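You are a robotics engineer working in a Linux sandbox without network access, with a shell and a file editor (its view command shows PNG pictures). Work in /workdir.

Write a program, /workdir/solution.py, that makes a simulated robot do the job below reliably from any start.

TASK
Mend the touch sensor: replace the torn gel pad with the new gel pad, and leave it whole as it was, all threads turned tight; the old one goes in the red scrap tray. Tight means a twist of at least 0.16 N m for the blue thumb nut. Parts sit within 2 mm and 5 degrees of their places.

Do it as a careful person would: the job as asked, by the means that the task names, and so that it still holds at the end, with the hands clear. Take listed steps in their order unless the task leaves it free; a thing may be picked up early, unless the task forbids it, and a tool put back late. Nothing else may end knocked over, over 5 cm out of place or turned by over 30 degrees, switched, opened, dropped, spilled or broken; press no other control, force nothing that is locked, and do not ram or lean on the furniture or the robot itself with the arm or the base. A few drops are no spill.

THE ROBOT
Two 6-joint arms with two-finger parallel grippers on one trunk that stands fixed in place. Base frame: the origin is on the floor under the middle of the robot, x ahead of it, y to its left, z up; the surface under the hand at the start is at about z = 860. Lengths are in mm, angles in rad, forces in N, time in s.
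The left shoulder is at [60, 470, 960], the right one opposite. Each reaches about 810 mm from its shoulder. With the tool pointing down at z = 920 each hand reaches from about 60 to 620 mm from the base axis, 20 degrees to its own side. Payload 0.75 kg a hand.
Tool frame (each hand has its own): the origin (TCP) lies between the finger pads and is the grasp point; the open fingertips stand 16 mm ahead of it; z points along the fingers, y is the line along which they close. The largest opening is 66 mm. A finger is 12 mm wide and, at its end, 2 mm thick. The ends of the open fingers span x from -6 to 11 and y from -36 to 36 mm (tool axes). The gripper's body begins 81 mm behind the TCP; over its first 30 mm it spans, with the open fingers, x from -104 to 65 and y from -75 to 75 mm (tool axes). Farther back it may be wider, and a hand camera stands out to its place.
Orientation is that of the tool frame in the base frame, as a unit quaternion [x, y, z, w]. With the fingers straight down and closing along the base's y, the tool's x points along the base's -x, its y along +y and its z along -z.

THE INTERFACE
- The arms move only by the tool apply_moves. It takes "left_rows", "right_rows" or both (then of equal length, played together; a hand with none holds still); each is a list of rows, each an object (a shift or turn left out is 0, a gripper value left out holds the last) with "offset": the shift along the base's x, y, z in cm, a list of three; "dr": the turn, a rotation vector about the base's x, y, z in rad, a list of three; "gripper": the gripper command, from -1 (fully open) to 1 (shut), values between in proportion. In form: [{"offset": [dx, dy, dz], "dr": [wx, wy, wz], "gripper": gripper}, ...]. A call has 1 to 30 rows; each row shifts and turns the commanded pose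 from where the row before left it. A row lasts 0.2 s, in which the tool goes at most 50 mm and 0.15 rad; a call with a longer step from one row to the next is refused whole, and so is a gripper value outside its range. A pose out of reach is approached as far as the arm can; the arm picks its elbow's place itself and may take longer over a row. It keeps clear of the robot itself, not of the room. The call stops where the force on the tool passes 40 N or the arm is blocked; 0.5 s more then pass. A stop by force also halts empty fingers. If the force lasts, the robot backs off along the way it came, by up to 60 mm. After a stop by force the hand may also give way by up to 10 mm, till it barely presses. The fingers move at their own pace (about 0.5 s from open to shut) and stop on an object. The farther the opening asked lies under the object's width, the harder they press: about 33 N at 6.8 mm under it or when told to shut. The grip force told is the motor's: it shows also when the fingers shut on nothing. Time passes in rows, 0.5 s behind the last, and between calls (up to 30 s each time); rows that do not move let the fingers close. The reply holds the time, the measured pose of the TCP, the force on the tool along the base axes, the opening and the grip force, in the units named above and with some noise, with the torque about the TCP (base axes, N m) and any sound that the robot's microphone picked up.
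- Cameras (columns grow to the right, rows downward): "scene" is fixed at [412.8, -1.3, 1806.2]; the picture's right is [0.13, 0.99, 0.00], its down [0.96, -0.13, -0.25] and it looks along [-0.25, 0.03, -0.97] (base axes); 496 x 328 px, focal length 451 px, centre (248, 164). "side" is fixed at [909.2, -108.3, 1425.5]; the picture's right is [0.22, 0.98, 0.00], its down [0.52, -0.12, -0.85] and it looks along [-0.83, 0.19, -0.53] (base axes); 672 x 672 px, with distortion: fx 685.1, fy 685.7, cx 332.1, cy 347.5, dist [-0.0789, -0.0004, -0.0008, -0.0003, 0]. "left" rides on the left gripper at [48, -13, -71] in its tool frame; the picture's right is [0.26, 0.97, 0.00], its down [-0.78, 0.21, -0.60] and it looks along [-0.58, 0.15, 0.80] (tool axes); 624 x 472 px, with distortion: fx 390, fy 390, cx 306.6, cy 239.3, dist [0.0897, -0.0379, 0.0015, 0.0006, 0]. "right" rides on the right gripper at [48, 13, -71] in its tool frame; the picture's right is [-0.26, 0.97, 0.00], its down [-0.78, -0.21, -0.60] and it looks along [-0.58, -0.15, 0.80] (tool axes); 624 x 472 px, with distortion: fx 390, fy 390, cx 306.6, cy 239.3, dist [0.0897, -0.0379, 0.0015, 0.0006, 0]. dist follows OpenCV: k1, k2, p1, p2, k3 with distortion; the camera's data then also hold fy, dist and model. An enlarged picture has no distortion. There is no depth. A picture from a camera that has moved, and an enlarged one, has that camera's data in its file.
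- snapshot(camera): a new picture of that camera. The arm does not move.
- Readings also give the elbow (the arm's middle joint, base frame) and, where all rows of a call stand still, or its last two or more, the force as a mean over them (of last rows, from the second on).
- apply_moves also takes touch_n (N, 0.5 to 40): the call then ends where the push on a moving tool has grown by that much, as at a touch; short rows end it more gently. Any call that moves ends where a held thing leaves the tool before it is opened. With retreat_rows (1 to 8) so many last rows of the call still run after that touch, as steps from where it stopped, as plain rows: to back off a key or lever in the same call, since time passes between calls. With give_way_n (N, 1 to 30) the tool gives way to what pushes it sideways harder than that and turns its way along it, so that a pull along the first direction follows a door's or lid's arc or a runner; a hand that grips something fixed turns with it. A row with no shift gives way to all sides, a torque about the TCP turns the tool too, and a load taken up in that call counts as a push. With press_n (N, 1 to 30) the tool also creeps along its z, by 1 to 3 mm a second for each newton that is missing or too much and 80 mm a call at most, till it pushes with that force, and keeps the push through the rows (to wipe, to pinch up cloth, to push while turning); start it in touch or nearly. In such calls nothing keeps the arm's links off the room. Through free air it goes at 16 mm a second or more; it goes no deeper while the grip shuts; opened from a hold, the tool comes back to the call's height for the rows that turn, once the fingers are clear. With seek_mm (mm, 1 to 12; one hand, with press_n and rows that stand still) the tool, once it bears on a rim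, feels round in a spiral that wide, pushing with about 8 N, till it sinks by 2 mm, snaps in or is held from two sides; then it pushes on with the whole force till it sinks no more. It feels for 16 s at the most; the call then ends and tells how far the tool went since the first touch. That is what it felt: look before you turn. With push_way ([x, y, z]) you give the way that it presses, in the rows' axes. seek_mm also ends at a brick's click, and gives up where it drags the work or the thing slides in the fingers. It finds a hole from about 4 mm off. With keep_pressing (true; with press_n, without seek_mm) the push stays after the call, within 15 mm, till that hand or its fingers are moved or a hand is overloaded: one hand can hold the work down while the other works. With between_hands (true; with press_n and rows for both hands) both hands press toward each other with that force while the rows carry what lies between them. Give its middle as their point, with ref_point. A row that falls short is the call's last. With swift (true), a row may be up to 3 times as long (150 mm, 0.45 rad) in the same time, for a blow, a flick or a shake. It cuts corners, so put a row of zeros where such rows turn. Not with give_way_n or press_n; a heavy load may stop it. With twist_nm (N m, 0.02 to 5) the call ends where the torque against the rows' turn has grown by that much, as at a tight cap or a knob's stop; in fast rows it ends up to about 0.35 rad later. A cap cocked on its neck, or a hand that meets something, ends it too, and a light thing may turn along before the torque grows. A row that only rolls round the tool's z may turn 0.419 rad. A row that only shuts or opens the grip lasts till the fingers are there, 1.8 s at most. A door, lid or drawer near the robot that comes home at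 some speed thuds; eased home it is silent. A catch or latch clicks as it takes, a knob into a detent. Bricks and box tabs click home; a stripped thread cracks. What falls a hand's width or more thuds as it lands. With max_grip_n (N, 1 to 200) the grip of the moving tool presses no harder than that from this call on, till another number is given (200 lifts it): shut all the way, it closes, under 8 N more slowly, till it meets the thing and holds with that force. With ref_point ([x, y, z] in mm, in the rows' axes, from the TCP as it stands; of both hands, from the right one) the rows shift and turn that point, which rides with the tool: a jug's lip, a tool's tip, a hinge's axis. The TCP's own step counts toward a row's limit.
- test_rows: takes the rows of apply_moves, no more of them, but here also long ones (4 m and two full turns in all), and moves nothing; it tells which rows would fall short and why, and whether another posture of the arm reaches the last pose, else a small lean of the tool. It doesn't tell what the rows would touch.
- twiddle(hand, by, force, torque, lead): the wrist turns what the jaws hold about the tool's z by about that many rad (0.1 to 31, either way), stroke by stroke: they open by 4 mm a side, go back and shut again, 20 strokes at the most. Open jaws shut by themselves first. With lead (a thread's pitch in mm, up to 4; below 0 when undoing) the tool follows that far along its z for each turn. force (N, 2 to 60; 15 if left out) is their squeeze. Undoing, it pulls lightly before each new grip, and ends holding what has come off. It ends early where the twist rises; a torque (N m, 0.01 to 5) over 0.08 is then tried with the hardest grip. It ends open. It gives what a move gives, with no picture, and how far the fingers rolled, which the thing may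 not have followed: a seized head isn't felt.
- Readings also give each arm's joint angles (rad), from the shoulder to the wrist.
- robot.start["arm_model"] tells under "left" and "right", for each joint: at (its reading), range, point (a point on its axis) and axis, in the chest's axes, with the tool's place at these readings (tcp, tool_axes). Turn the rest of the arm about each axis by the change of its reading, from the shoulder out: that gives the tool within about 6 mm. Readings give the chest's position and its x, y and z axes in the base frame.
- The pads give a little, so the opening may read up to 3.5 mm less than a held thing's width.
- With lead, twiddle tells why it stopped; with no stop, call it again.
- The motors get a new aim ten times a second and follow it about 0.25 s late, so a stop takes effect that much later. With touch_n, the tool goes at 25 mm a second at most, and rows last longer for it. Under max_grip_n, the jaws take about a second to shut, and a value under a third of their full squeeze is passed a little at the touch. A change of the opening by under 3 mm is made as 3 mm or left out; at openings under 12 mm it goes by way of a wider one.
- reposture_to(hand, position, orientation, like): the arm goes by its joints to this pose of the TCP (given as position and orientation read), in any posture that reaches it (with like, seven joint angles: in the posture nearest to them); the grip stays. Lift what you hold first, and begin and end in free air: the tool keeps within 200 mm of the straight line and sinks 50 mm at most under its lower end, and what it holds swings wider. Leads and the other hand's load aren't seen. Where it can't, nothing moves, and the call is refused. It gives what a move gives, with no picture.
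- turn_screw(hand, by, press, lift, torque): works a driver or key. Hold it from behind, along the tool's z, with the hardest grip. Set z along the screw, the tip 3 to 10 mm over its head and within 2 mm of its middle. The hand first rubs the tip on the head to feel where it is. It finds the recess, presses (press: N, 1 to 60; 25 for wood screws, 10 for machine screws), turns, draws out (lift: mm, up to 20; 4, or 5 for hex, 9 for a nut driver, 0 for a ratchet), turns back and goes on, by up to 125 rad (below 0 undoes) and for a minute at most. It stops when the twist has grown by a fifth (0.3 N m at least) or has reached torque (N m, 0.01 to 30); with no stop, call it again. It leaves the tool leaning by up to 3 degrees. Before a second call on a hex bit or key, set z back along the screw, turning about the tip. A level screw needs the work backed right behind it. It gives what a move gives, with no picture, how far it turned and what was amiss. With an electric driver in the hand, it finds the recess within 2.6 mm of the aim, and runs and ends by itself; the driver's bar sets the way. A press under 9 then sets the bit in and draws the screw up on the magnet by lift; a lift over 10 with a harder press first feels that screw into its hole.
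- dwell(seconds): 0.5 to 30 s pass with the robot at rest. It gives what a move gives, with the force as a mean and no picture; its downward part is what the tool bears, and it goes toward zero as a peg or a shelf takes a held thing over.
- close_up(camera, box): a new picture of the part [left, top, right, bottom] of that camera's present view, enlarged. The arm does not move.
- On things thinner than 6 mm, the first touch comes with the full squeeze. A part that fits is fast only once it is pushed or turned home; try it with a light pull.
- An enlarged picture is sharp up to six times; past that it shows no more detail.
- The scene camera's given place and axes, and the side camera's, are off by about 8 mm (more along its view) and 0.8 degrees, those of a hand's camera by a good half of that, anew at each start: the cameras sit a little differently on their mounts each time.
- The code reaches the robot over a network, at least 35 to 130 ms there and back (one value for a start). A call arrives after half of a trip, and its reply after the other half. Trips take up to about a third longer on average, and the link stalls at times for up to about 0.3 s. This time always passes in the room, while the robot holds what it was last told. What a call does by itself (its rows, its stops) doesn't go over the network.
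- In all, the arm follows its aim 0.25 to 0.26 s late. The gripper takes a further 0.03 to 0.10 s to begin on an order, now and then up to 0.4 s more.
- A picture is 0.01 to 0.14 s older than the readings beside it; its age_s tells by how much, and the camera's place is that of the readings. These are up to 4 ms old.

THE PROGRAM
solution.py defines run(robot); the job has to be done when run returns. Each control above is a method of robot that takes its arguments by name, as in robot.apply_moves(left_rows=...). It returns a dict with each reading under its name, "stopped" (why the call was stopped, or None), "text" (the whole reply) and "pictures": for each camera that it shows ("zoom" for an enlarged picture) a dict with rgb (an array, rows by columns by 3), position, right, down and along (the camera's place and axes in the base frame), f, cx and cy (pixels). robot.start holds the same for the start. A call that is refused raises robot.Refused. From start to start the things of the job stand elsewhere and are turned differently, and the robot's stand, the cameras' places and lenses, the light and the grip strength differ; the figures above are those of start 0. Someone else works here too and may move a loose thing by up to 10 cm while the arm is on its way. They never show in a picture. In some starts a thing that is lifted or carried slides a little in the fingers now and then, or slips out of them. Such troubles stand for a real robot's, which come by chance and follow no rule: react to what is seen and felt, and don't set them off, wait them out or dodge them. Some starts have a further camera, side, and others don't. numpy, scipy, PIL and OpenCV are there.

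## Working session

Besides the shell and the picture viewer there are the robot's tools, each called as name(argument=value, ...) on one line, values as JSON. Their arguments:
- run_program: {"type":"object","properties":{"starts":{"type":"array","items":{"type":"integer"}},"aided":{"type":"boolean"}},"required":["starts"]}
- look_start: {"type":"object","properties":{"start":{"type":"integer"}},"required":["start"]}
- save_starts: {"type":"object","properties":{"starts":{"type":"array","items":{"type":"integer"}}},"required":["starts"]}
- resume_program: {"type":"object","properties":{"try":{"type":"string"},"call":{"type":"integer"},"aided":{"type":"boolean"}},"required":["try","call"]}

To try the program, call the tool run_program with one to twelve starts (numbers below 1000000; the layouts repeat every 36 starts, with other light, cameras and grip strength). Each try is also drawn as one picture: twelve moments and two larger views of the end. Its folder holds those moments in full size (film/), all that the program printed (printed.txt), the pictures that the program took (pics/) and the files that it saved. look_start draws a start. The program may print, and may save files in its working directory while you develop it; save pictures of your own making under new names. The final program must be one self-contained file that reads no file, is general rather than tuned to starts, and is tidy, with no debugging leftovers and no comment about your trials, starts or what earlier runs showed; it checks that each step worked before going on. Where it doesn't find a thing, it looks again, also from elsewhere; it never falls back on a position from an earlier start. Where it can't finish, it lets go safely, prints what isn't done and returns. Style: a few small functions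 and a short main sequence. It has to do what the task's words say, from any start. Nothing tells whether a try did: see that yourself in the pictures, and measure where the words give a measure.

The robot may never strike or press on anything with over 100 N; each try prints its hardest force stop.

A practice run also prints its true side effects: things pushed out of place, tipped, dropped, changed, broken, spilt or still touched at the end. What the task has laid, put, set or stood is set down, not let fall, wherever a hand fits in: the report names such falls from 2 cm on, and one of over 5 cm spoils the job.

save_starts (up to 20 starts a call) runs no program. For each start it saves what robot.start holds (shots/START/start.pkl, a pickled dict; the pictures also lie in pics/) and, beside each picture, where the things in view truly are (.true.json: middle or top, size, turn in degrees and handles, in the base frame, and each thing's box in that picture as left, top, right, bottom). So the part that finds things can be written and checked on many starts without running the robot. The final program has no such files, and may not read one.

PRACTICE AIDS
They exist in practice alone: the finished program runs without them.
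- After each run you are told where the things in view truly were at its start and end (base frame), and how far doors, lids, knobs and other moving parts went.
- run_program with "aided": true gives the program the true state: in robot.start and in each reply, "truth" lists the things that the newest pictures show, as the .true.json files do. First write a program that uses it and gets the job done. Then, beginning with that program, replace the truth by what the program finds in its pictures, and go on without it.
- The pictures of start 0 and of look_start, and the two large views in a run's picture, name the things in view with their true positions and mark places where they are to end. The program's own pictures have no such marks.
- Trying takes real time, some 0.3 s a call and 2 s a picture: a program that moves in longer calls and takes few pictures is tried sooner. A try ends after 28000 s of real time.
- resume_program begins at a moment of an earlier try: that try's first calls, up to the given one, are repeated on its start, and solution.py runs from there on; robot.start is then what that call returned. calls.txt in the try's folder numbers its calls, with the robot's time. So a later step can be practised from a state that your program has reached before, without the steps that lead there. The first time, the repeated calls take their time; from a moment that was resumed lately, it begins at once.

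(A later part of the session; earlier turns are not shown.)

```bash
cd /workdir; sed -n 1,420p solution.py
```

```text
"""Replace the touch sensor's torn gel pad: open the sensor, scrap the old pad, fit the new one, close it tight."""
from contextlib import suppress
from itertools import chain

import cv2
import numpy as np
from scipy.spatial.transform import Rotation

inv, norm = np.linalg.inv, np.linalg.norm
TABLE = 860.0
TIP = 16.0
DOWN = np.diag([-1.0, 1.0, -1.0])
LEAN, ROLL, FAR = 0.7, 2.52, 650.0
WINDS = 0, -0.8, 0.8, -1.6, 1.6, -2.4, 2.4
PITCH, THREAD, SNUG, TIGHT = 1.0, 6.0, 0.22, 0.32
MATCH, SURE = 0.5, 0.7


class Mishap(Exception):
    """A step did not work out and may be tried again."""


# ---------------------------------------------------------------- geometry

def turn(vector):
    return Rotation.from_rotvec(vector).as_matrix()


def pose(position=(0, 0, 0), rotation=np.eye(3)):
    T = np.eye(4)
    T[:3, :3], T[:3, 3] = rotation, position
    return T


def level(position=(0, 0, 0), yaw=0.0):
    return pose(position, turn([0, 0, yaw]))


def yaw_of(T):
    return np.arctan2(T[1, 0], T[0, 0])


def tilt_of(T):
    return np.arccos(np.clip(T[2, 2], -1, 1))


def apply(T, points):
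    return np.asarray(points, float) @ T[:3, :3].T + T[:3, 3]


def shifted(T, step):
    """T moved by a shift and, if six numbers are given, turned about its own origin."""
    return pose(T[:3, 3] + step[:3], turn(step[3:]) @ T[:3, :3] if len(step) > 3 else T[:3, :3])


def raised(T, height):
    return shifted(T, [0, 0, height])


def step_to(goal, T):
    return np.r_[goal[:3, 3] - T[:3, 3], Rotation.from_matrix(goal[:3, :3] @ T[:3, :3].T).as_rotvec()]


def apart(A, B):
    return norm(A[:2, 3] - B[:2, 3])


def tool_at(T, height, yaw=0.0):
    """The tool pointing down on a frame, with its fingertips this high over the origin."""
    return T @ level((0, 0, height + TIP), yaw) @ pose(rotation=DOWN)


def grid(*axes):
    return np.stack(np.meshgrid(*axes), -1).reshape(-1, len(axes))


def spread(reach, pitch):
    run = np.arange(-reach, reach + 0.01, pitch)
    return grid(run, run, [0.0])


# ---------------------------------------------------------------- shapes

def box(length, width, radius=0.0):
    angle = np.linspace(0, np.pi / 2, 4 if radius else 1)
    corner = np.c_[length / 2 - radius + radius * np.cos(angle), width / 2 - radius + radius * np.sin(angle)]
    return np.vstack([corner, (corner * [-1, 1])[::-1], -corner, (corner * [1, -1])[::-1]])


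def disc(diameter, x=0.0):
    angle = np.arange(24) * np.pi / 12
    return np.c_[x + diameter / 2 * np.cos(angle), diameter / 2 * np.sin(angle)]


class Prism:
    """A convex outline between two heights; `shown` names its top, bottom and upright edges that can be seen."""

    def __init__(self, outline, bottom, top, shown="tbu", solid=True):
        self.outline, self.bottom, self.top, self.shown, self.solid = outline, bottom, top, shown, solid
        sides = np.roll(outline, -1, 0) - outline
        self.run = np.r_[0, np.cumsum(norm(sides, axis=1))]
        self.way = np.c_[sides / norm(sides, axis=1)[:, None], np.zeros(len(sides))]
        self.normal = np.vstack([np.cross(self.way, [0, 0, 1]), [0, 0, 1], [0, 0, -1]])
        self.offset = np.r_[(self.normal[:-2, :2] * outline).sum(1), top, -bottom]
        self.corners = np.vstack([np.c_[outline, np.full(len(outline), z)] for z in (bottom, top)])

    def moved(self, x, y, z):
        return Prism(self.outline + [x, y], self.bottom + z, self.top + z, self.shown, self.solid)

    def edges(self, eye, gap):
        """Rows of point and direction along the edges that face the eye."""
        facing = (self.normal @ eye > self.offset)[:-2]
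        run = np.arange(gap / 2, self.run[-1], gap)
        side = np.searchsorted(self.run, run) - 1
        ring = np.c_[self.corners[side] + self.way[side] * (run - self.run[side])[:, None], self.way[side]]
        rows = [ring[(facing[side] & ("b" in self.shown)) | (eye[2] < self.bottom)]]
        if "t" in self.shown:
            rows.append(ring + [0, 0, self.top - self.bottom, 0, 0, 0])
        if "u" in self.shown:
            for x, y in self.outline[facing != np.roll(facing, 1)]:
                rows += [[x, y, z, 0, 0, 1] for z in np.arange(self.bottom + gap / 2, self.top, gap)]
        return np.vstack(rows)

    def clearance(self, points):
        return (points @ self.normal.T - self.offset).max(1).min()

    def hides(self, eye, points):
        rate = (points - eye) @ self.normal.T + 1e-9
        cut = (self.offset - 0.2 - self.normal @ eye) / rate
        return self.solid & (np.where(rate < 0, cut, 0).max(1) < np.where(rate > 0, cut, 1).min(1).clip(max=1))


class Finger:
    """One finger's outline in the tool frame, as the hand's camera sees it."""
    solid = True

    def __init__(self, side, opening):
        tip = np.array([[-1.2, 0, TIP], [8.6, 0, TIP], [8.6, 2.07, TIP], [-1.2, 2.07, TIP]])
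        root = tip + 45 * np.array([[-0.37, 0.104, -1], [0.204, 0.104, -1], [0.204, 0.438, -1], [-0.37, 0.438, -1]])
        self.corners = (np.vstack([tip, root]) + [0, opening / 2, 0]) * [1, side, 1]

    def edges(self, eye, gap):
        rows = []
        for a, b, part in ((0, 1, 0.9), (0, 4, 0.8), (2, 6, 0.55)):
            length = norm(self.corners[b] - self.corners[a])
            way = (self.corners[b] - self.corners[a]) / length
            rows += [np.r_[self.corners[a] + way * run, way] for run in np.arange(1.2, part * length, gap)]
        return np.array(rows)

    def hides(self, eye, points):
        return np.zeros(len(points), bool)


def corners(shape, T):
    return apply(T, np.vstack([prism.corners for prism in shape]))


def afloat(shape, T):
    return corners(shape, T)[:, 2].min() - TABLE


def lying(shape, place, tip=(0, 0, 0)):
    """Poses in every direction of a shape that lies on the table, tipped over this way, with its middle at a place."""
    middle = pose((0, 0, -corners(shape, pose())[:, 2].max() / 2))
    yaws = np.pi / 20 * np.arange(40 if any(tip) else 20)
    poses = [place @ level(yaw=yaw) @ pose(rotation=turn(tip)) @ middle for yaw in yaws]
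    return [raised(T, -afloat(shape, T)) for T in poses]


def fingers(opening):
    return [Finger(-1, opening), Finger(1, opening)]


def hand_hull(opening):
    """Points on the outside of the fingers, the camera and the gripper's body, in the tool frame."""
    jaws = [[x, side * (opening / 2 + 2 + 0.44 * h), TIP - h]
            for h in range(0, 91, 15) for x in (-2 - 0.37 * h, 0, 9 + 0.2 * h) for side in (-1, 1)]
    camera = [[x, y, z] for x, z in ((32, -56), (55, -68), (80, -82)) for y in (-36, -12, 12, 36)]
    return np.vstack([jaws, camera, grid(np.linspace(-104, 65, 7), np.linspace(-75, 75, 6), [-81])])


STUDS = -43.0, 43.0
POCKET = Prism(box(37, 31.1), 50, 56.1, "t", False)
BODY = [Prism(box(123.5, 83.3), 0, 17.9, "t"), Prism(box(49.4, 43.7, 1.7), 19.9, 56.1), POCKET,
        *[prism for x in STUDS for prism in (Prism(disc(11, x), 20, 64.8, "tu"), Prism(disc(6, x), 64.8, 80.3, "u"),
                                             Prism(disc(4, x), 80.3, 81.3, "t"))]]
NUT = [Prism(disc(21.8), 4.3, 13), Prism(disc(17), 0, 4.3, ""), Prism(disc(6.4), 0, 13, "t", False)]
BEZEL = [Prism(box(110.2, 43.9, 12), -0.2, 7.5), Prism(box(27.6, 21.6), 0, 8.1, "t", False),
         *[Prism(disc(7.4, x), 0, 8, "t", False) for x in STUDS]]
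PAD = [Prism(box(36.1, 30.1), 1.5, 15.8), Prism(box(25.5, 19.9, 2), 15.8, 25.8, "tu"),
       Prism(box(33.6, 27.6), 0, 1.5, "b")]
TRAY = [Prism(box(110, 85, 8), 0, 26, "t", False), Prism(box(104, 79, 5), 4, 26, "t", False),
        *[Prism(box(104, 3) + [0, y], 0, 26, "") for y in (-41, 41)],
        *[Prism(box(3, 79) + [x, 0], 0, 26, "") for x in (-53.5, 53.5)]]
TIPS = [(np.pi / 2, 0, 0), (0, np.pi / 2, 0), (0, 2, 0), (np.pi, 0, 0)]  # how a small part lies if it tips over

# Lowest and highest hue, saturation and value; the hue is OpenCV's, plus 20 so that red does not wrap.
GREEN, BLUE, RED = ((80, 100, 35), (115, 255, 255)), ((122, 155, 45), (135, 255, 255)), ((12, 115, 60), (24, 255, 255))
PALE_BLUE, GREY, WOOD = ((120, 55, 60), (134, 175, 255)), ((0, 0, 45), (180, 70, 255)), ((28, 50, 60), (45, 255, 255))


# ---------------------------------------------------------------- seeing

def camera_place(picture):
    axes = np.array([picture["right"], picture["down"], picture["along"]]).T
    return pose(picture["position"], Rotation.from_matrix(axes).as_matrix())


def balanced(rgb):
    """The picture without its colour cast, judged by its most yellow tenth, which is the table's wood."""
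    pixels = rgb[::4, ::4].reshape(-1, 3) + 1.0
    yellow = (pixels[:, :2].min(1) + 30) / (pixels[:, 2] + 30)
    gain = [1.3, 1, 0.65] / np.median(pixels[yellow >= np.quantile(yellow, 0.9)], 0)
    return (rgb * gain / gain[1]).clip(0, 255).astype(np.uint8)


def coloured(rgb, colour):
    hsv = cv2.cvtColor(rgb, cv2.COLOR_RGB2HSV)
    hsv[..., 0] = (hsv[..., 0] + 20) % 180
    return cv2.inRange(hsv, *colour) // 255


class View:
    """A picture, with the pose of the camera that took it."""

    def __init__(self, picture, place):
        self.rgb, self.place = picture["rgb"], place
        self.focal = np.array([picture["f"], picture.get("fy", picture["f"])])
        self.centre = np.array([picture["cx"], picture["cy"]]) - 0.5
        self.distortion = np.array(picture.get("dist", np.zeros(5)), float)
        self.tone = cv2.GaussianBlur(np.log(self.rgb.astype(np.float32) + 15), (0, 0), 0.7)
        self.free = np.ones(self.rgb.shape[:2], np.uint8)

    def project(self, points):
        local = apply(inv(self.place), points)
        x, y = np.moveaxis(local[..., :2] / local[..., 2:].clip(min=5), -1, 0)
        k1, k2, p1, p2, k3 = self.distortion
        r = np.minimum(x * x + y * y, 1.5)
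        gain = 1 + k1 * r + k2 * r ** 2 + k3 * r ** 3
        bent = [x * gain + 2 * p1 * x * y + p2 * (r + 2 * x * x), y * gain + p1 * (r + 2 * y * y) + 2 * p2 * x * y]
        return np.stack(bent, -1) * self.focal + self.centre

    def on_plane(self, pixels, z):
        flat = (np.asarray(pixels, float) - self.centre) / self.focal
        flat = cv2.undistortPoints(flat.reshape(-1, 1, 2), np.eye(3), self.distortion).reshape(-1, 2)
        rays = np.c_[flat, np.ones(len(flat))] @ self.place[:3, :3].T
        return self.place[:3, 3] + rays * (z - self.place[2, 3]) / rays[:, 2:].clip(max=-0.01)

    def read(self, image, pixels, outside=cv2.BORDER_REPLICATE):
        pixels = pixels.astype(np.float32)
        return cv2.remap(image, pixels[..., 0], pixels[..., 1], cv2.INTER_LINEAR, borderMode=outside)

    def region(self, points):
        hull = cv2.convexHull(self.project(points).clip(-9999, 9999).astype(np.int32))
        return cv2.fillConvexPoly(np.zeros_like(self.free), hull, 1)

    def cover(self, shape, T, margin=3):
        """Leave out of later fits what this shape hides; through its holes the view stays free."""
        hidden = np.zeros_like(self.free)
        for part in shape:
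            points = apply(T, part.corners)
            if part.solid:
                hidden |= self.region(points)
            else:
                hidden &= 1 - np.minimum(*map(self.region, np.split(points, 2)))
        self.free &= 1 - cv2.dilate(hidden, np.ones((2 * margin + 1,) * 2))

    def patches(self, colours, size, z, strict):
        """Level poses of the patches of these colours at height z, those of about this size and on wood first."""
        smooth = cv2.medianBlur(balanced(self.rgb), 3)
        masks, wood, found = [coloured(smooth, colour) * self.free for colour in colours], coloured(smooth, WOOD), []
        for contour in sum((cv2.findContours(mask, cv2.RETR_EXTERNAL, cv2.CHAIN_APPROX_NONE)[0] for mask in masks), ()):
            if len(contour) > 12:
                middle, sides, angle = cv2.minAreaRect(self.on_plane(contour[:, 0], z)[:, :2].astype(np.float32))
                T = level((*middle, z), np.radians(angle + 90 * (sides[1] > sides[0])))
                misfit = abs(np.log((np.sort(sides)[::-1] + 1) / size)).max()
                on_wood = self.read(wood, self.project(apply(T, np.c_[disc(size[0] + 45), np.zeros(24)]))[None]).mean()
                if (misfit < 0.55 and on_wood > 0.3 if strict else misfit < 0.8) and 170 < middle[0] < 640:
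                    found.append((misfit - on_wood, T))
        return [T for _, T in sorted(found, key=lambda item: item[0])]

    def outline(self, shape, T, gap):
        """The shape's edge points in its own frame, their pixels, the normals there, and which are in sight."""
        eye = apply(inv(T), self.place[:3, 3])
        rows = np.vstack([part.edges(eye, gap) for part in shape])
        rows = rows[~np.any([part.hides(eye, rows[:, :3]) for part in shape], 0)]
        pixels = self.project(apply(T, rows[:, :3]))
        way = self.project(apply(T, rows[:, :3] + 0.1 * rows[:, 3:])) - pixels
        normals = way[:, ::-1] * [-1, 1] / (norm(way, axis=1)[:, None] + 1e-9)
        return rows[:, :3], pixels, normals, self.read(self.free, pixels[None], cv2.BORDER_CONSTANT)[0] > 0

    def edge_near(self, pixels, normals, span):
        """Offset and strength of the best edge within span pixels along each normal."""
        run = np.arange(-span - 1, span + 1.1, 0.5)
        line, along = pixels[:, None] + normals[:, None] * run[:, None], normals[:, None, ::-1] * [1, -1]
        profile = np.mean([self.read(self.tone, line + k * along) for k in (-1.5, 0, 1.5)], 0)
        rise = norm(profile[:, 2:] - profile[:, :-2], axis=2)
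        before, at, after, run = rise[:, :-2], rise[:, 1:-1], rise[:, 2:], run[2:-2]
        score = (at >= np.maximum(before, after)) * np.minimum(at, 0.12 + 0.2 * at) * np.exp(-0.8 * (run / span) ** 2)
        best = np.arange(len(pixels)), score.argmax(1)
        fine = 0.25 * (before - after)[best] / np.minimum((before - 2 * at + after)[best], -1e-6)
        return run[best[1]] + fine.clip(-0.5, 0.5), at[best] * (score[best] > 0)

    def search(self, shape, starts, shifts, keep):
        """The few shifted starts whose outline lies best on the picture's edges."""
        soft = cv2.GaussianBlur(self.tone, (0, 0), 1.5)
        found = []
        for start in starts:
            points, _, normals, _ = self.outline(shape, start, 3.0)
            pixels = self.project(apply(start, points) + shifts[:, None])
            contrast = norm(self.read(soft, pixels + 3 * normals) - self.read(soft, pixels - 3 * normals), axis=2)
            score = np.where(self.read(self.free, pixels, cv2.BORDER_CONSTANT), contrast.clip(max=0.2), 0.06).mean(1)
            found += [(score[i], shifted(start, shifts[i])) for i in np.argsort(-score)[:max(keep // len(starts), 1)]]
        return [T for _, T in sorted(found, key=lambda item: -item[0])[:keep]]

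    def fit(self, shape, start, doubt, spans):
        """Pull the outline onto the picture's edges; gives the pose and the share of the outline that matches."""
        change, prior = np.zeros(6), np.diag(1 / np.square(doubt))
        for span in spans:
            T = shifted(start, change)
            points, pixels, normals, seen = self.outline(shape, T, 1.2)
            if seen.sum() < 20:
                return T, 0.0
            points, pixels, normals = points[seen], pixels[seen], normals[seen]
            offset, strength = self.edge_near(pixels, normals, span)
            trust = ((strength - 0.03) / 0.08).clip(0, 1)
            slope = np.stack([((self.project(apply(shifted(T, d), points)) - pixels) * normals).sum(1) / d.sum()
                              for d in np.diag([0.01] * 3 + [1e-4] * 3)], 1)
            for width in np.geomspace(span, max(span / 5, 0.6), 6):
                weight = trust / (1 + (offset / width) ** 2) ** 2 / (2 * width) ** 2
                step = np.linalg.solve(slope.T @ (slope * weight[:, None]) + prior,
                                       slope.T @ (weight * offset) - prior @ change)
                change, offset = change + step, offset - slope @ step
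        matched = np.sum((abs(offset) < 1) & (trust > 0.3))
        return shifted(start, change), matched / max(len(points), 50 + 0.1 * len(seen))

    def locate(self, shape, starts, shifts, doubt, spans=(5, 3, 2), keep=9):
        fits = [self.fit(shape, start, doubt, spans) for start in self.search(shape, starts, shifts, keep) + starts[:1]]
        return max(fits, key=lambda fit: fit[1])

    def tumbled(self, shape, middle, heights, around):
        """Locate a shape that may lie any way up, at or around these heights on the line of sight to its middle."""
        ray = self.place[:3, 3] - middle
        shifts = np.vstack([(TABLE + height - middle[2]) * ray / ray[2] + around for height in heights])
        foot = pose((0, 0, -np.ptp(corners(shape, pose())[:, 2]) / 2))
        starts = [pose(middle, rotation) @ foot for rotation in Rotation.random(1200, random_state=0).as_matrix()
                  if shape is not BEZEL or rotation[2, 2] > 0.4]
        T, match = self.locate(shape, starts, shifts, np.repeat([10, 0.2], 3), (10, 7, 5, 3, 2, 2), 60)
        return T, match * min(self.outline(shape, T, 3)[3].mean() / 0.7, 1)


# ---------------------------------------------------------------- the hands

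class Hand:
    """One arm. Its poses are the readings, with the skew that its camera finds taken out of the orientation."""
    SPAN, WRIST, CLEAR = 578.0, 200.0, TABLE + TIP + 125

    def __init__(self, robot, side):
        self.robot, self.side, self.reply = robot, side, robot.start
        model = robot.start["arm_model"][side]
        self.shoulder = np.add(model["point"][1], robot.start["chest position"])
        self.roll_sense = -np.sign(np.dot(model["axis"][6], model["tool_axes"][2]))
        self.skew, self.aim = np.eye(3), DOWN
        self.told_mount, self.mount = inv(self.pose) @ camera_place(robot.start["pictures"][side]), None
        self.held, self.grip = None, None

    def reading(self, name):
        return np.array(self.reply[f"{self.side}_{name}"], float)

    def outward(self, position):
        """The turn about the upright that points the base's x from the shoulder to a position."""
        return turn([0, 0, np.arctan2(position[1] - self.shoulder[1], position[0] - self.shoulder[0])])

    def skew_at(self, position):
        return self.outward(position) @ self.skew @ self.outward(position).T

    @property
    def read_pose(self):
        return pose(self.reading("position"), Rotation.from_quat(self.reading("orientation")).as_matrix())

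    @property
    def pose(self):
        T = self.read_pose
        return pose(T[:3, 3], self.skew_at(T[:3, 3]) @ T[:3, :3])

    @property
    def opening(self):
        return float(self.reading("gripper_width"))

    @property
    def wound(self):
        return self.roll_sense * self.reading("joint angles")[6]

    def wind(self, T):
        """The wrist's roll at a tool pose."""
        return yaw_of(pose(rotation=self.outward(T[:3, 3]).T @ T[:3, :3] @ DOWN))

    def distance(self, T):
        return norm(T[:2, 3] - self.shoulder[:2])

    def leaning(self, T, pivot=None):
        """T, leant outward about a pivot as far as it takes to reach it with ease."""
        pivot = (T if pivot is None else pivot)[:3, 3]
        leans = Rotation.from_rotvec(np.outer(np.arange(0, -0.8, -0.02), self.outward(pivot)[:, 1]))
        wrists = pivot + leans.apply(apply(T, [0, 0, -self.WRIST]) - pivot)
        lean = leans[np.argmin(norm(wrists - self.shoulder, axis=1).clip(min=self.SPAN))].as_matrix()
        return pose(pivot + lean @ (T[:3, 3] - pivot), lean @ T[:3, :3])

    def play(self, rows, **options):
        """Run the rows, and tell whether the touch, twist or seat that the options wait for ended them."""
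        for i in range(0, len(rows), 30):
            self.reply = self.robot.apply_moves(**{self.side + "_rows": rows[i:i + 30]}, **options)
            why = self.reply["stopped"] or ""
            for row in rows[i:i + 30]:
                self.aim = turn(row.get("dr", [0, 0, 0])) @ self.aim
            if "now the measured" in why or norm(step_to(self.read_pose, pose(rotation=self.aim))[3:]) > 0.4:
                self.aim = self.read_pose[:3, :3]
            if "asked" in why or "seek_mm" in options:
                return True
            if why:
```

```bash
cd /workdir; sed -n 420,830p solution.py
```

```text
            if why:
                raise Mishap(f"the {self.side} hand {why}")
        return False

    def shift(self, step, pace=35.0, swing=0.13, rest=0, **options):
        step = np.r_[step, 0, 0, 0][:6]
        count = int(max(norm(step[:3]) / pace, norm(step[3:]) / swing)) + 1
        unit = np.repeat([0.1, 0.001], 3)
        parts = np.diff(np.round(np.linspace(0, step, count + 1) / unit) * unit, axis=0)
        rows = [{"offset": list(part[:3] / 10), "dr": list(part[3:])} for part in parts]
        return self.play(rows + [{"offset": [0, 0, 0]}] * rest, **options)

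    def move(self, goal, pace=35.0):
        goal = pose(goal[:3, 3], self.skew_at(goal[:3, 3]).T @ goal[:3, :3])
        self.shift(step_to(goal, pose(self.reading("position"), self.aim)), pace, rest=1)

    def upright(self, position, wind):
        return pose(position, self.outward(position) @ turn([0, 0, wind]) @ DOWN)

    def roll(self, goal, swing=0.41, step=(0, 0, 0), **options):
        """Turn the wrist to this roll, which grows anticlockwise as seen from above."""
        return self.shift(np.r_[step, (self.wound - goal) * self.aim[:, 2]], swing=swing, **options)

    def back_off(self, height):
        """Lift the tool to this height at least; the joints' friction swallows part of each lift."""
        for _ in range(3):
            if self.pose[2, 3] < height:
                self.shift([0, 0, height + 12 - self.pose[2, 3]], 10)

    def rise(self):
        if self.pose[2, 3] < self.CLEAR - 12:
            self.move(self.leaning(raised(self.pose, self.CLEAR + 6 - self.pose[2, 3])), 20)

    def travel(self, goal):
        """Go to a pose, above everything on the table unless it is close by."""
        if apart(goal, self.pose) > 25 or abs(self.wind(goal) - self.wound) > 0.4:
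            self.rise()
            if abs(self.wind(goal) - self.wound) > 0.6:
                self.roll(self.wind(goal))
            if goal[2, 3] < self.CLEAR - 12:
                self.move(self.leaning(raised(goal, self.CLEAR - goal[2, 3])))
        self.move(self.leaning(goal), 25)

    def aside(self):
        goal = pose(self.shoulder + [200, 0, 170], DOWN)
        if apart(goal, self.pose) > 25:
            self.travel(goal)

    def glide(self, goal, within=1.0):
        """Come down on a position, mending on the way the sideways miss that the joints' friction leaves."""
        spare = self.pose[2, 3] - goal[2, 3] + 30
        for _ in range(12):
            miss = goal[:3, 3] - self.pose[:3, 3]
            if miss[2] > -1.5 and (norm(miss[:2]) < within or miss[2] > 2):
                break
            sag = 2 * max(0, -miss @ self.outward(goal[:3, 3])[:, 0])  # an inward step makes the arm sink
            drop = np.clip(-miss[2] - sag, 0, max(4, -miss[2] / 2))
            spare -= drop
            if spare < 0:
                raise Mishap(f"something is in the way of the {self.side} hand")
            self.shift(np.r_[0.7 * miss[:2], -drop], 8)

    def touch_down(self, goal):
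        """Lower the tool till it touches, and tell how far above the goal it stays."""
        gap = self.pose[2, 3] - goal[2, 3]
        for _ in range(4):
            self.shift([0, 0, -gap - 18], 3, touch_n=5)
            before, gap = gap, self.pose[2, 3] - goal[2, 3]
            if gap < 2 or gap > before - 0.5:
                break
        return gap

    def feel_in(self):
        """Press lightly, and feel round for the hole or the stud that the held part goes on."""
        self.shift([0, 0, 0], press_n=8, seek_mm=3)

    def jaws(self, opening, **options):
        self.play([{"gripper": 1 - min(opening, 66) / 33}], **options)

    def shut_on(self, thing, force=200):
        self.jaws(0, max_grip_n=force)
        if not self.feels(thing):
            raise Mishap(f"the fingers missed the {thing.name}")

    def feels(self, thing):
        return any(-4.5 < self.opening - width < 2.5 for _, width in thing.grips)

    def view(self):
        """A picture from the hand's camera, whose place on the hand is found once from the fingers' outline."""
        picture = self.robot.snapshot(camera=self.side)["pictures"][self.side]
        if self.mount is None:
            shifts = grid(*[np.arange(-9, 9.1, 1.2)] * 2, np.arange(-18, 18.1, 2)) @ self.told_mount[:3, :3].T
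            view = View(picture, self.told_mount)
            T, _ = view.locate(fingers(self.opening), [pose()], shifts, np.repeat([8, 0.006], 3), (8, 5, 3, 2))
            self.mount = inv(T) @ self.told_mount
        tool = camera_place(picture) @ inv(self.told_mount)
        view = View(picture, pose(tool[:3, 3], self.skew_at(tool[:3, 3]) @ tool[:3, :3]) @ self.mount)
        view.tool = view.place @ inv(self.mount)
        view.cover(fingers(self.opening), view.tool)
        return view

    def look_round(self):
        """Views of the table all round the hand's own side."""
        for angle in np.sign(self.shoulder[1]) * np.array([-1.1, -0.6, 0]):
            self.travel(level(self.shoulder, angle) @ pose((260, 0, 150), DOWN))
            yield self.view()

    def straighten(self, view, T):
        """A thing that stands level was seen at T: learn the skew from its tilt, and give its level pose."""
        here, fix = view.tool[:3, 3], turn(np.cross(T[:3, 2], [0, 0, 1]))
        self.skew = self.outward(here).T @ fix @ self.outward(here) @ self.skew
        swing = pose(here - fix @ here, fix)
        view.place = swing @ view.place
        return level((swing @ T)[:3, 3], yaw_of(T))


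# ---------------------------------------------------------------- the things on the table

class Thing:
    """It is known by the colours, size and height of its `face`; the fingertips go `hold` above its foot."""

    def __init__(self, name, shape, face, hold=0.0, widths=(), seat=None, fitted=False):
        self.name, self.shape, self.face, self.hold, self.seat, self.fitted = name, shape, face, hold, seat, fitted
        self.grips = [(np.pi * (k / len(widths) + half), width) for k, width in enumerate(widths) for half in (0, 1)]
        self.place, self.lost, self.laid, self.turns, self.misses = None, False, False, 0.0, 0

    @property
    def rest(self):
        """Where it lies on the sensor; a nut stands higher by the turns that it is undone."""
        return np.add(self.seat, [0, 0, PITCH * np.clip(self.turns, 0, THREAD)])


class Bench:
    """What is known of the things and of the free room between them."""
    CELL, CELLS = 4.0, (160, 400)
    # Where round its last place a thing is sought, how much its pose may give, the edges' spans, and the fits tried.
    WIDE = spread(27, 3), [15, 15, 15, 0.06, 0.06, 0.08], (12, 8, 5, 3, 2), 9
    NEAR = spread(12, 1.5), [4, 4, 4, 0.012, 0.012, 0.06], (5, 3, 2), 9
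    FLAT = spread(9, 1.5), [4, 4, 1, 0.012, 0.012, 0.06], (5, 3, 2), 9
    FINE = spread(3, 1.5), [1, 1, 0.15, 0.001, 0.001, 0.003], (4, 3, 2), 75

    def __init__(self, robot):
        self.robot, self.hands = robot, [Hand(robot, "left"), Hand(robot, "right")]
        self.sensor = Thing("sensor", BODY, ([GREY], (123, 83), 18), 28, [44])
        self.tray = Thing("tray", TRAY, ([RED], (110, 85), 20))
        self.bezel = Thing("bezel", BEZEL, ([GREEN], (110, 44), 7), 2.5, [44], (0, 0, 66), True)
        self.nuts = [Thing("nut", NUT, ([BLUE], (23, 23), 11), 5, [22] * 6, (x, 0, 74), True) for x in STUDS]
        self.old = Thing("torn pad", PAD, ([GREY], (38, 32), 16), 10.5, [30, 36], (0, 0, 50), True)
        self.new = Thing("new pad", PAD, ([PALE_BLUE, GREY], (38, 32), 16), 10.5, [30, 36], (0, 0, 50))
        self.things = [self.sensor, self.tray, self.bezel, *self.nuts, self.old, self.new]
        self.hand, self.home, self.blocked = None, None, []
        self.clutter, self.room = np.full(self.CELLS, np.nan), None
        self.corner, self.scene_error, self.drift = np.array([100.0, -800.0]), np.zeros(3), np.zeros(3)

    def standing(self):
        held = [hand.held for hand in self.hands]
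        return [thing for thing in self.things if not thing.fitted and thing not in held]

    def shape(self, thing):
        fitted = [part for part in self.things if part.fitted and thing is self.sensor]
        return thing.shape + [prism.moved(*part.rest) for part in fitted for prism in part.shape]

    def in_tray(self, part):
        return np.all(abs(corners(part.shape, inv(self.tray.place) @ part.place)).max(0) < [58, 46, 50])

    def hand_for(self, thing, favourite):
        """The hand that holds a thing, else the favourite if it gets there, else the nearer one."""
        return min(self.hands, key=lambda hand: (hand.held is not thing, hand is not favourite
                                                 or hand.distance(thing.place) > FAR, hand.distance(thing.place)))

    def put(self, thing, T):
        """Note a thing's place; the sensor and its parts move as one, and each of two like ends keeps its name."""
        if tilt_of(T) < 0.1:
            T = level(T[:3, 3], yaw_of(T))
        if thing.place is not None and T[:3, 0] @ thing.place[:3, 0] < 0:
            T = T @ level(yaw=np.pi)
        if thing.lost and thing in self.nuts:
            *aside, height = (inv(self.sensor.place) @ T)[:3, 3] - thing.seat
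            thing.fitted = norm(aside) < 6 and abs(height - 3) < 8 and tilt_of(T) < 0.2
            thing.turns = np.clip(thing.turns, height / PITCH - 1, height / PITCH + 1) if thing.fitted else THREAD
        thing.place, thing.lost = T, False
        for part in self.things:
            if part.fitted and self.sensor.place is not None:
                part.place = self.sensor.place @ level(part.rest)

    def spot(self, view, thing, strict=True):
        """Patches of the thing's colour where no like thing is known to be."""
        colours, size, z = (*self.bezel.face[:2], 73) if thing is self.sensor and self.bezel.fitted else thing.face
        likes = [other for other in self.things
                 if other.shape is thing.shape and other is not thing and other.place is not None and not other.lost]
        for other in likes:
            view.cover(other.shape, other.place, 5)
        patches = view.patches(colours, size, TABLE + z, strict)
        return [T for T in patches if all(apart(T, other.place) > 18 for other in likes)
                and (thing.place is None or apart(T, thing.place) < 400)
                and not (GREY in colours and self.clutter[self.cells(T[:3, 3])] > 0.4)][:3]

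    def scene(self):
        for hand in self.hands:
            hand.aside()
        picture = self.robot.snapshot(camera="scene")["pictures"]["scene"]
        return View(picture, shifted(camera_place(picture), self.scene_error))

    def survey(self):
        """Find the things from above, or else from the hands, and map the clear wood round them."""
        for count, view in enumerate(chain([self.scene()], *(hand.look_round() for hand in self.hands))):
            for thing in self.standing():
                for T in self.spot(view, thing)[:1] if thing.place is None else []:
                    self.put(thing, raised(T, TABLE - T[2, 3]))
            if count == 0:
                self.map_room(view)
            missing = [thing.name for thing in self.standing() if thing.place is None]
            if not missing:
                return
        raise Mishap(f"the {missing[0]} is not to be seen")

    def cells(self, points):
        return tuple(((points[..., :2] - self.corner) / self.CELL).astype(int).clip(0, np.subtract(self.CELLS, 1)).T)

    def map_room(self, view):
        """Add what a view shows to the map of the clutter; what no view has shown is no room either."""
        x, y = (self.corner[k] + self.CELL * np.arange(self.CELLS[k]) for k in (0, 1))
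        pixels = view.project(grid(x, y, [TABLE])).reshape(len(y), len(x), 2).swapaxes(0, 1)
        shown = cv2.erode(view.read(view.free, pixels, cv2.BORDER_CONSTANT), np.ones((5, 5))) > 0
        fresh = shown & np.isnan(self.clutter)
        for thing in self.standing():
            if thing.place is not None:
                view.free &= 1 - cv2.dilate(view.region(corners(self.shape(thing), thing.place)), np.ones((13, 13)))
        top = view.read(cv2.medianBlur(balanced(view.rgb), 5), pixels)
        rough = cv2.morphologyEx(np.log(top[..., 1] + np.float32(15)), cv2.MORPH_GRADIENT, np.ones((2, 2))) > 0.12
        taken = (rough | (coloured(top, WOOD) == 0)) * view.read(view.free, pixels)
        self.clutter[fresh] = cv2.blur(taken.astype(np.float32), (7, 7))[fresh]
        self.room = cv2.distanceTransform((self.clutter < 0.3).astype(np.uint8), cv2.DIST_L2, 5) * self.CELL

    def realign(self, step):
        """The hand has found the sensor this far from where the scene camera did: move the rest alike."""
        self.scene_error, self.corner, self.drift = self.scene_error + step, self.corner + step[:2], np.zeros(3)
        for thing in self.standing()[1:]:
            thing.place = shifted(thing.place, step)

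    def crowding(self, points, spared=None, margin=22.0):
        """How near these points come to other things: nothing from the margin on, and 10 for each touch."""
        gaps = [np.maximum(self.room[self.cells(points)], points[:, 2] - TABLE - 45).min()]
        for thing in self.standing():
            local = apply(inv(thing.place), points)
            if thing is not spared and norm(local, axis=1).min() < 100 + margin:
                gaps += [prism.clearance(local) for prism in self.shape(thing) if prism.solid]
        return 10 * np.sum((1 - np.minimum(gaps, margin) / margin) ** 3)

    def see_held(self, hand):
        """A new picture from the hand, in which what it holds is measured and then left out."""
        view = hand.view()
        if hand.held:
            slides = grid(np.arange(-9, 9.1, 1.5), [-1.5, 0, 1.5], np.arange(-6, 6.1, 3)) @ view.tool[:3, :3].T
            starts = [view.tool @ shifted(hand.grip, [0, 0, 0, 0, pitch, 0]) for pitch in (0, -0.2, 0.2)]
            if hand.held in self.nuts:  # from afar, a nut looks much the same either way up
                starts.append(starts[0] @ pose((0, 0, 13), DOWN))
            T, match = view.locate(hand.held.shape, starts, slides, np.repeat([5, 0.03], 3), keep=12)
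            if match < MATCH:
                hand.held.lost = True
                raise Mishap(f"the {hand.held.name} is not seen in the fingers")
            hand.grip = inv(view.tool) @ T
            view.cover(hand.held.shape, T)
        return view

    def measure(self, view, thing, scope):
        shifts, doubt, *rest = scope
        if thing is self.tray and any(hand.held for hand in self.hands):  # too little of it shows to tell a tilt
            doubt = np.multiply(doubt, [1, 1, 1, 0.05, 0.05, 1])
        starts = [shifted(thing.place, [0, 0, 0, 0, 0, yaw * doubt[5]]) for yaw in (0, -1, 1)]
        return view.locate(self.shape(thing), starts, shifts, doubt, *rest)

    def seek(self, view, thing):
        """Fits wherever the thing's colour shows: on the table; for a part also any way up, and on the sensor."""
        for patch in self.spot(view, thing, strict=not thing.seat):
            yield view.locate(self.shape(thing), lying(thing.shape, patch), spread(12, 3), *self.WIDE[1:])
            for tip in TIPS if thing.shape in (PAD, NUT) else []:
                yield view.locate(thing.shape, lying(thing.shape, patch, tip), *self.FLAT)
            if thing.seat:
                yield view.tumbled(thing.shape, patch[:3, 3], range(6, 95, 11), spread(6, 2))
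        if thing.seat:
            T, match = self.measure(view, self.sensor, self.WIDE)
            if match > MATCH and apart(T, view.tool) < 90:
                yield view.locate(thing.shape, [T @ level(thing.rest)], *self.NEAR)
                if thing.shape is PAD and view.fit([POCKET], T, *self.FINE[1:3])[1] < 0.8:
                    T, match = view.tumbled(PAD, apply(T, [0, 0, 70]), (64, 76), spread(18, 3))
                    yield T, match + 0.1  # something does hide the pocket's rim

    def sight(self, hand, thing, scope=NEAR):
        """Measure a thing's place in a new picture from the hand."""
        def merit(fit):
            T, match = fit
            off_table = np.clip(abs(afloat(thing.shape, T) - 1), 3, 15) if thing.seat else 0
            return match - 0.1 * (tilt_of(T) > 0.1) - apart(T, view.tool) / 1200 - off_table / 50

        view = self.see_held(hand)
        fits = [fit for fit in [self.measure(view, thing, scope)] if fit[1] > (SURE if thing.lost else MATCH)]
        if scope is self.WIDE and (thing.lost or thing.misses or not fits or fits[0][1] < SURE):
            fits += [fit for fit in self.seek(view, thing) if fit[1] > SURE]
        if not fits:
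            thing.lost = thing.lost or scope is self.WIDE
            raise Mishap(f"the {thing.name} is not where it was")
        T, _ = max(fits, key=merit)
        T = T if thing.seat else hand.straighten(view, T)
        if thing is self.sensor and apart(T, thing.place) < 25:  # a longer way is not the robot's doing
            self.drift = self.drift + (T - thing.place)[:3, 3] * [1, 1, 0]
        self.put(thing, T)
        return view

    def check_seat(self, part):
        """Give a part up for lost if its outline fits clearly better away from its seat."""
        view = self.sight(self.hand, self.sensor)
        _, seated = view.fit(part.shape, part.place, [0.3, 0.3, 0.15, 0.003, 0.003, 0.01], (3, 2))
        lifts = grid([-1, 1], [-1, 1], np.arange(0, 16, 1.5))
        T, free = view.locate(part.shape, [part.place], lifts, np.repeat([3, 0.05], 3))
        astray = norm(step_to(T, part.place)[:3]) > (4 if part in self.nuts else 2.8)
        if free < MATCH or (free > seated + 0.15 and astray):
            part.place, part.lost = T, True
            raise Mishap(f"the {part.name} does not sit in its place")

    def look_over(self, hand, thing, side=0):
        """Look down on a thing from above everything, from its handier side or the other, and follow it if it moved."""
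        for other in self.hands:
            if other is not hand:
                other.aside()
        if hand.mount is None and thing.seat:  # only a large thing shows a hand's skew
            self.look_over(hand, min(self.sensor, self.tray, key=lambda large: hand.distance(large.place)))
        stand_off = pose((25, -35 * np.sign(hand.told_mount[1, 3]) if hand.held else 0, 0))
        for _ in range(3):
            foot = level((*thing.place[:2, 3], TABLE), yaw_of(thing.place))
            looks = [tool_at(foot, 135, yaw) @ stand_off for yaw in (np.pi / 2, -np.pi / 2)]
            look = sorted(looks, key=lambda T: abs(hand.wind(T)))[side]
            hand.travel(hand.leaning(hand.upright(look[:3, 3], np.clip(hand.wind(look), -ROLL, ROLL)), foot))
            self.sight(hand, thing, self.WIDE)
            if apart(foot, thing.place) < 35:
                return
            thing.lost = bool(thing.seat)  # a part seen from afar may be something else

    def hiding_places(self, thing):
        last = thing.place
        yield last
        yield from self.spot(self.scene(), thing, strict=False)
        ring = [shifted(last, [x, y, 0]) for x, y in disc(220)[::3]]
        yield from (T for T in ring if self.room[self.cells(T[:3, 3])] > 15)

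    def hunt(self, thing):
        """Look for a lost thing where it last was, where its colour shows from above, and then round about."""
        last = thing.place
        for place in self.hiding_places(thing):
            for side in (0, 1):
                thing.place = place
                with suppress(Mishap):
                    return self.look_over(self.hand_for(thing, self.hand), thing, side)
                thing.place, thing.lost = last, True
        raise Mishap(f"the {thing.name} is not to be found")


# ---------------------------------------------------------------- picking and placing

def choose(options, cost_of, trouble_of):
    """The option whose cost and trouble add up to the least; the trouble is worked out only where it can matter."""
    costs, least, best = [cost_of(option) for option in options], np.inf, None
    for i in np.argsort(costs):
        if costs[i] < least and (total := costs[i] + trouble_of(options[i])) < least:
            least, best = total, options[i]
    if best is None:
        raise Mishap("there is no room")
    return best


def grasp(hand, thing, yaw, pitch):
    """The tool's pose on a thing, turned about the thing's upright and pitched about the line between the fingers."""
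    height = (thing.shape[0].bottom + thing.shape[0].top) / 2 if pitch else thing.hold
    pivot = thing.place @ level((0, 0, height), yaw)
    T = hand.leaning(pivot @ pose(rotation=turn([0, pitch, 0])) @ tool_at(pose(), -3 if pitch else 0), pivot)
    lowest = apply(T, grid([-2, 9], np.multiply([-0.5, 0.5], dict(thing.grips)[yaw]), [TIP]))[:, 2].min()
    return raised(T, max(0, corners(thing.shape, thing.place)[:, 2].min() + 2 - lowest))


def choose_grasp(bench, hand, thing):
    """Yaw, pitch and width of a clear grasp that is as square as can be; after misses, the choice is varied."""
    def cost(option):
        yaw, pitch, width = option
        T, whim = grasp(hand, thing, yaw, pitch), np.sin(99 * (yaw + pitch + 1) * thing.misses) * min(thing.misses, 5)
        lean = np.pi - tilt_of(T)
        askew = lean if thing is bench.old and not thing.fitted else abs(pitch) + (pitch != 0)
        awkward = abs(hand.wind(T)) / 3 + 100 * (lean > LEAN + 0.05 or abs(hand.wind(T)) > ROLL)
        return 3 * askew + awkward + (width - thing.grips[0][1]) / 6 + whim

    def trouble(option):
        hull = apply(grasp(hand, thing, *option[:2]), hand_hull(option[2] + 13))
        return bench.crowding(hull, bench.sensor if thing.fitted else thing)

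    pitches = np.arange(-24, 24) * np.pi / 24 if thing.seat and not thing.fitted else [0]
    return choose([(yaw, pitch, width) for yaw, width in thing.grips for pitch in pitches], cost, trouble)


def reach_round(bench, hand, thing):
    """Bring the open fingers down on both sides of a thing."""
    whole = bench.sensor if thing.fitted else thing
    hand.jaws(66)
    bench.look_over(hand, whole, thing.misses // 2 % 2)
    yaw, pitch, width = choose_grasp(bench, hand, thing)
    hand.jaws(width + (22 if thing is bench.sensor else 13))

    def hover():
        T = grasp(hand, thing, yaw, pitch)
        return raised(T, corners(bench.shape(thing), thing.place)[:, 2].max() + 14 + TIP - T[2, 3])

    thing.misses += 1
    for _ in range(2):
```

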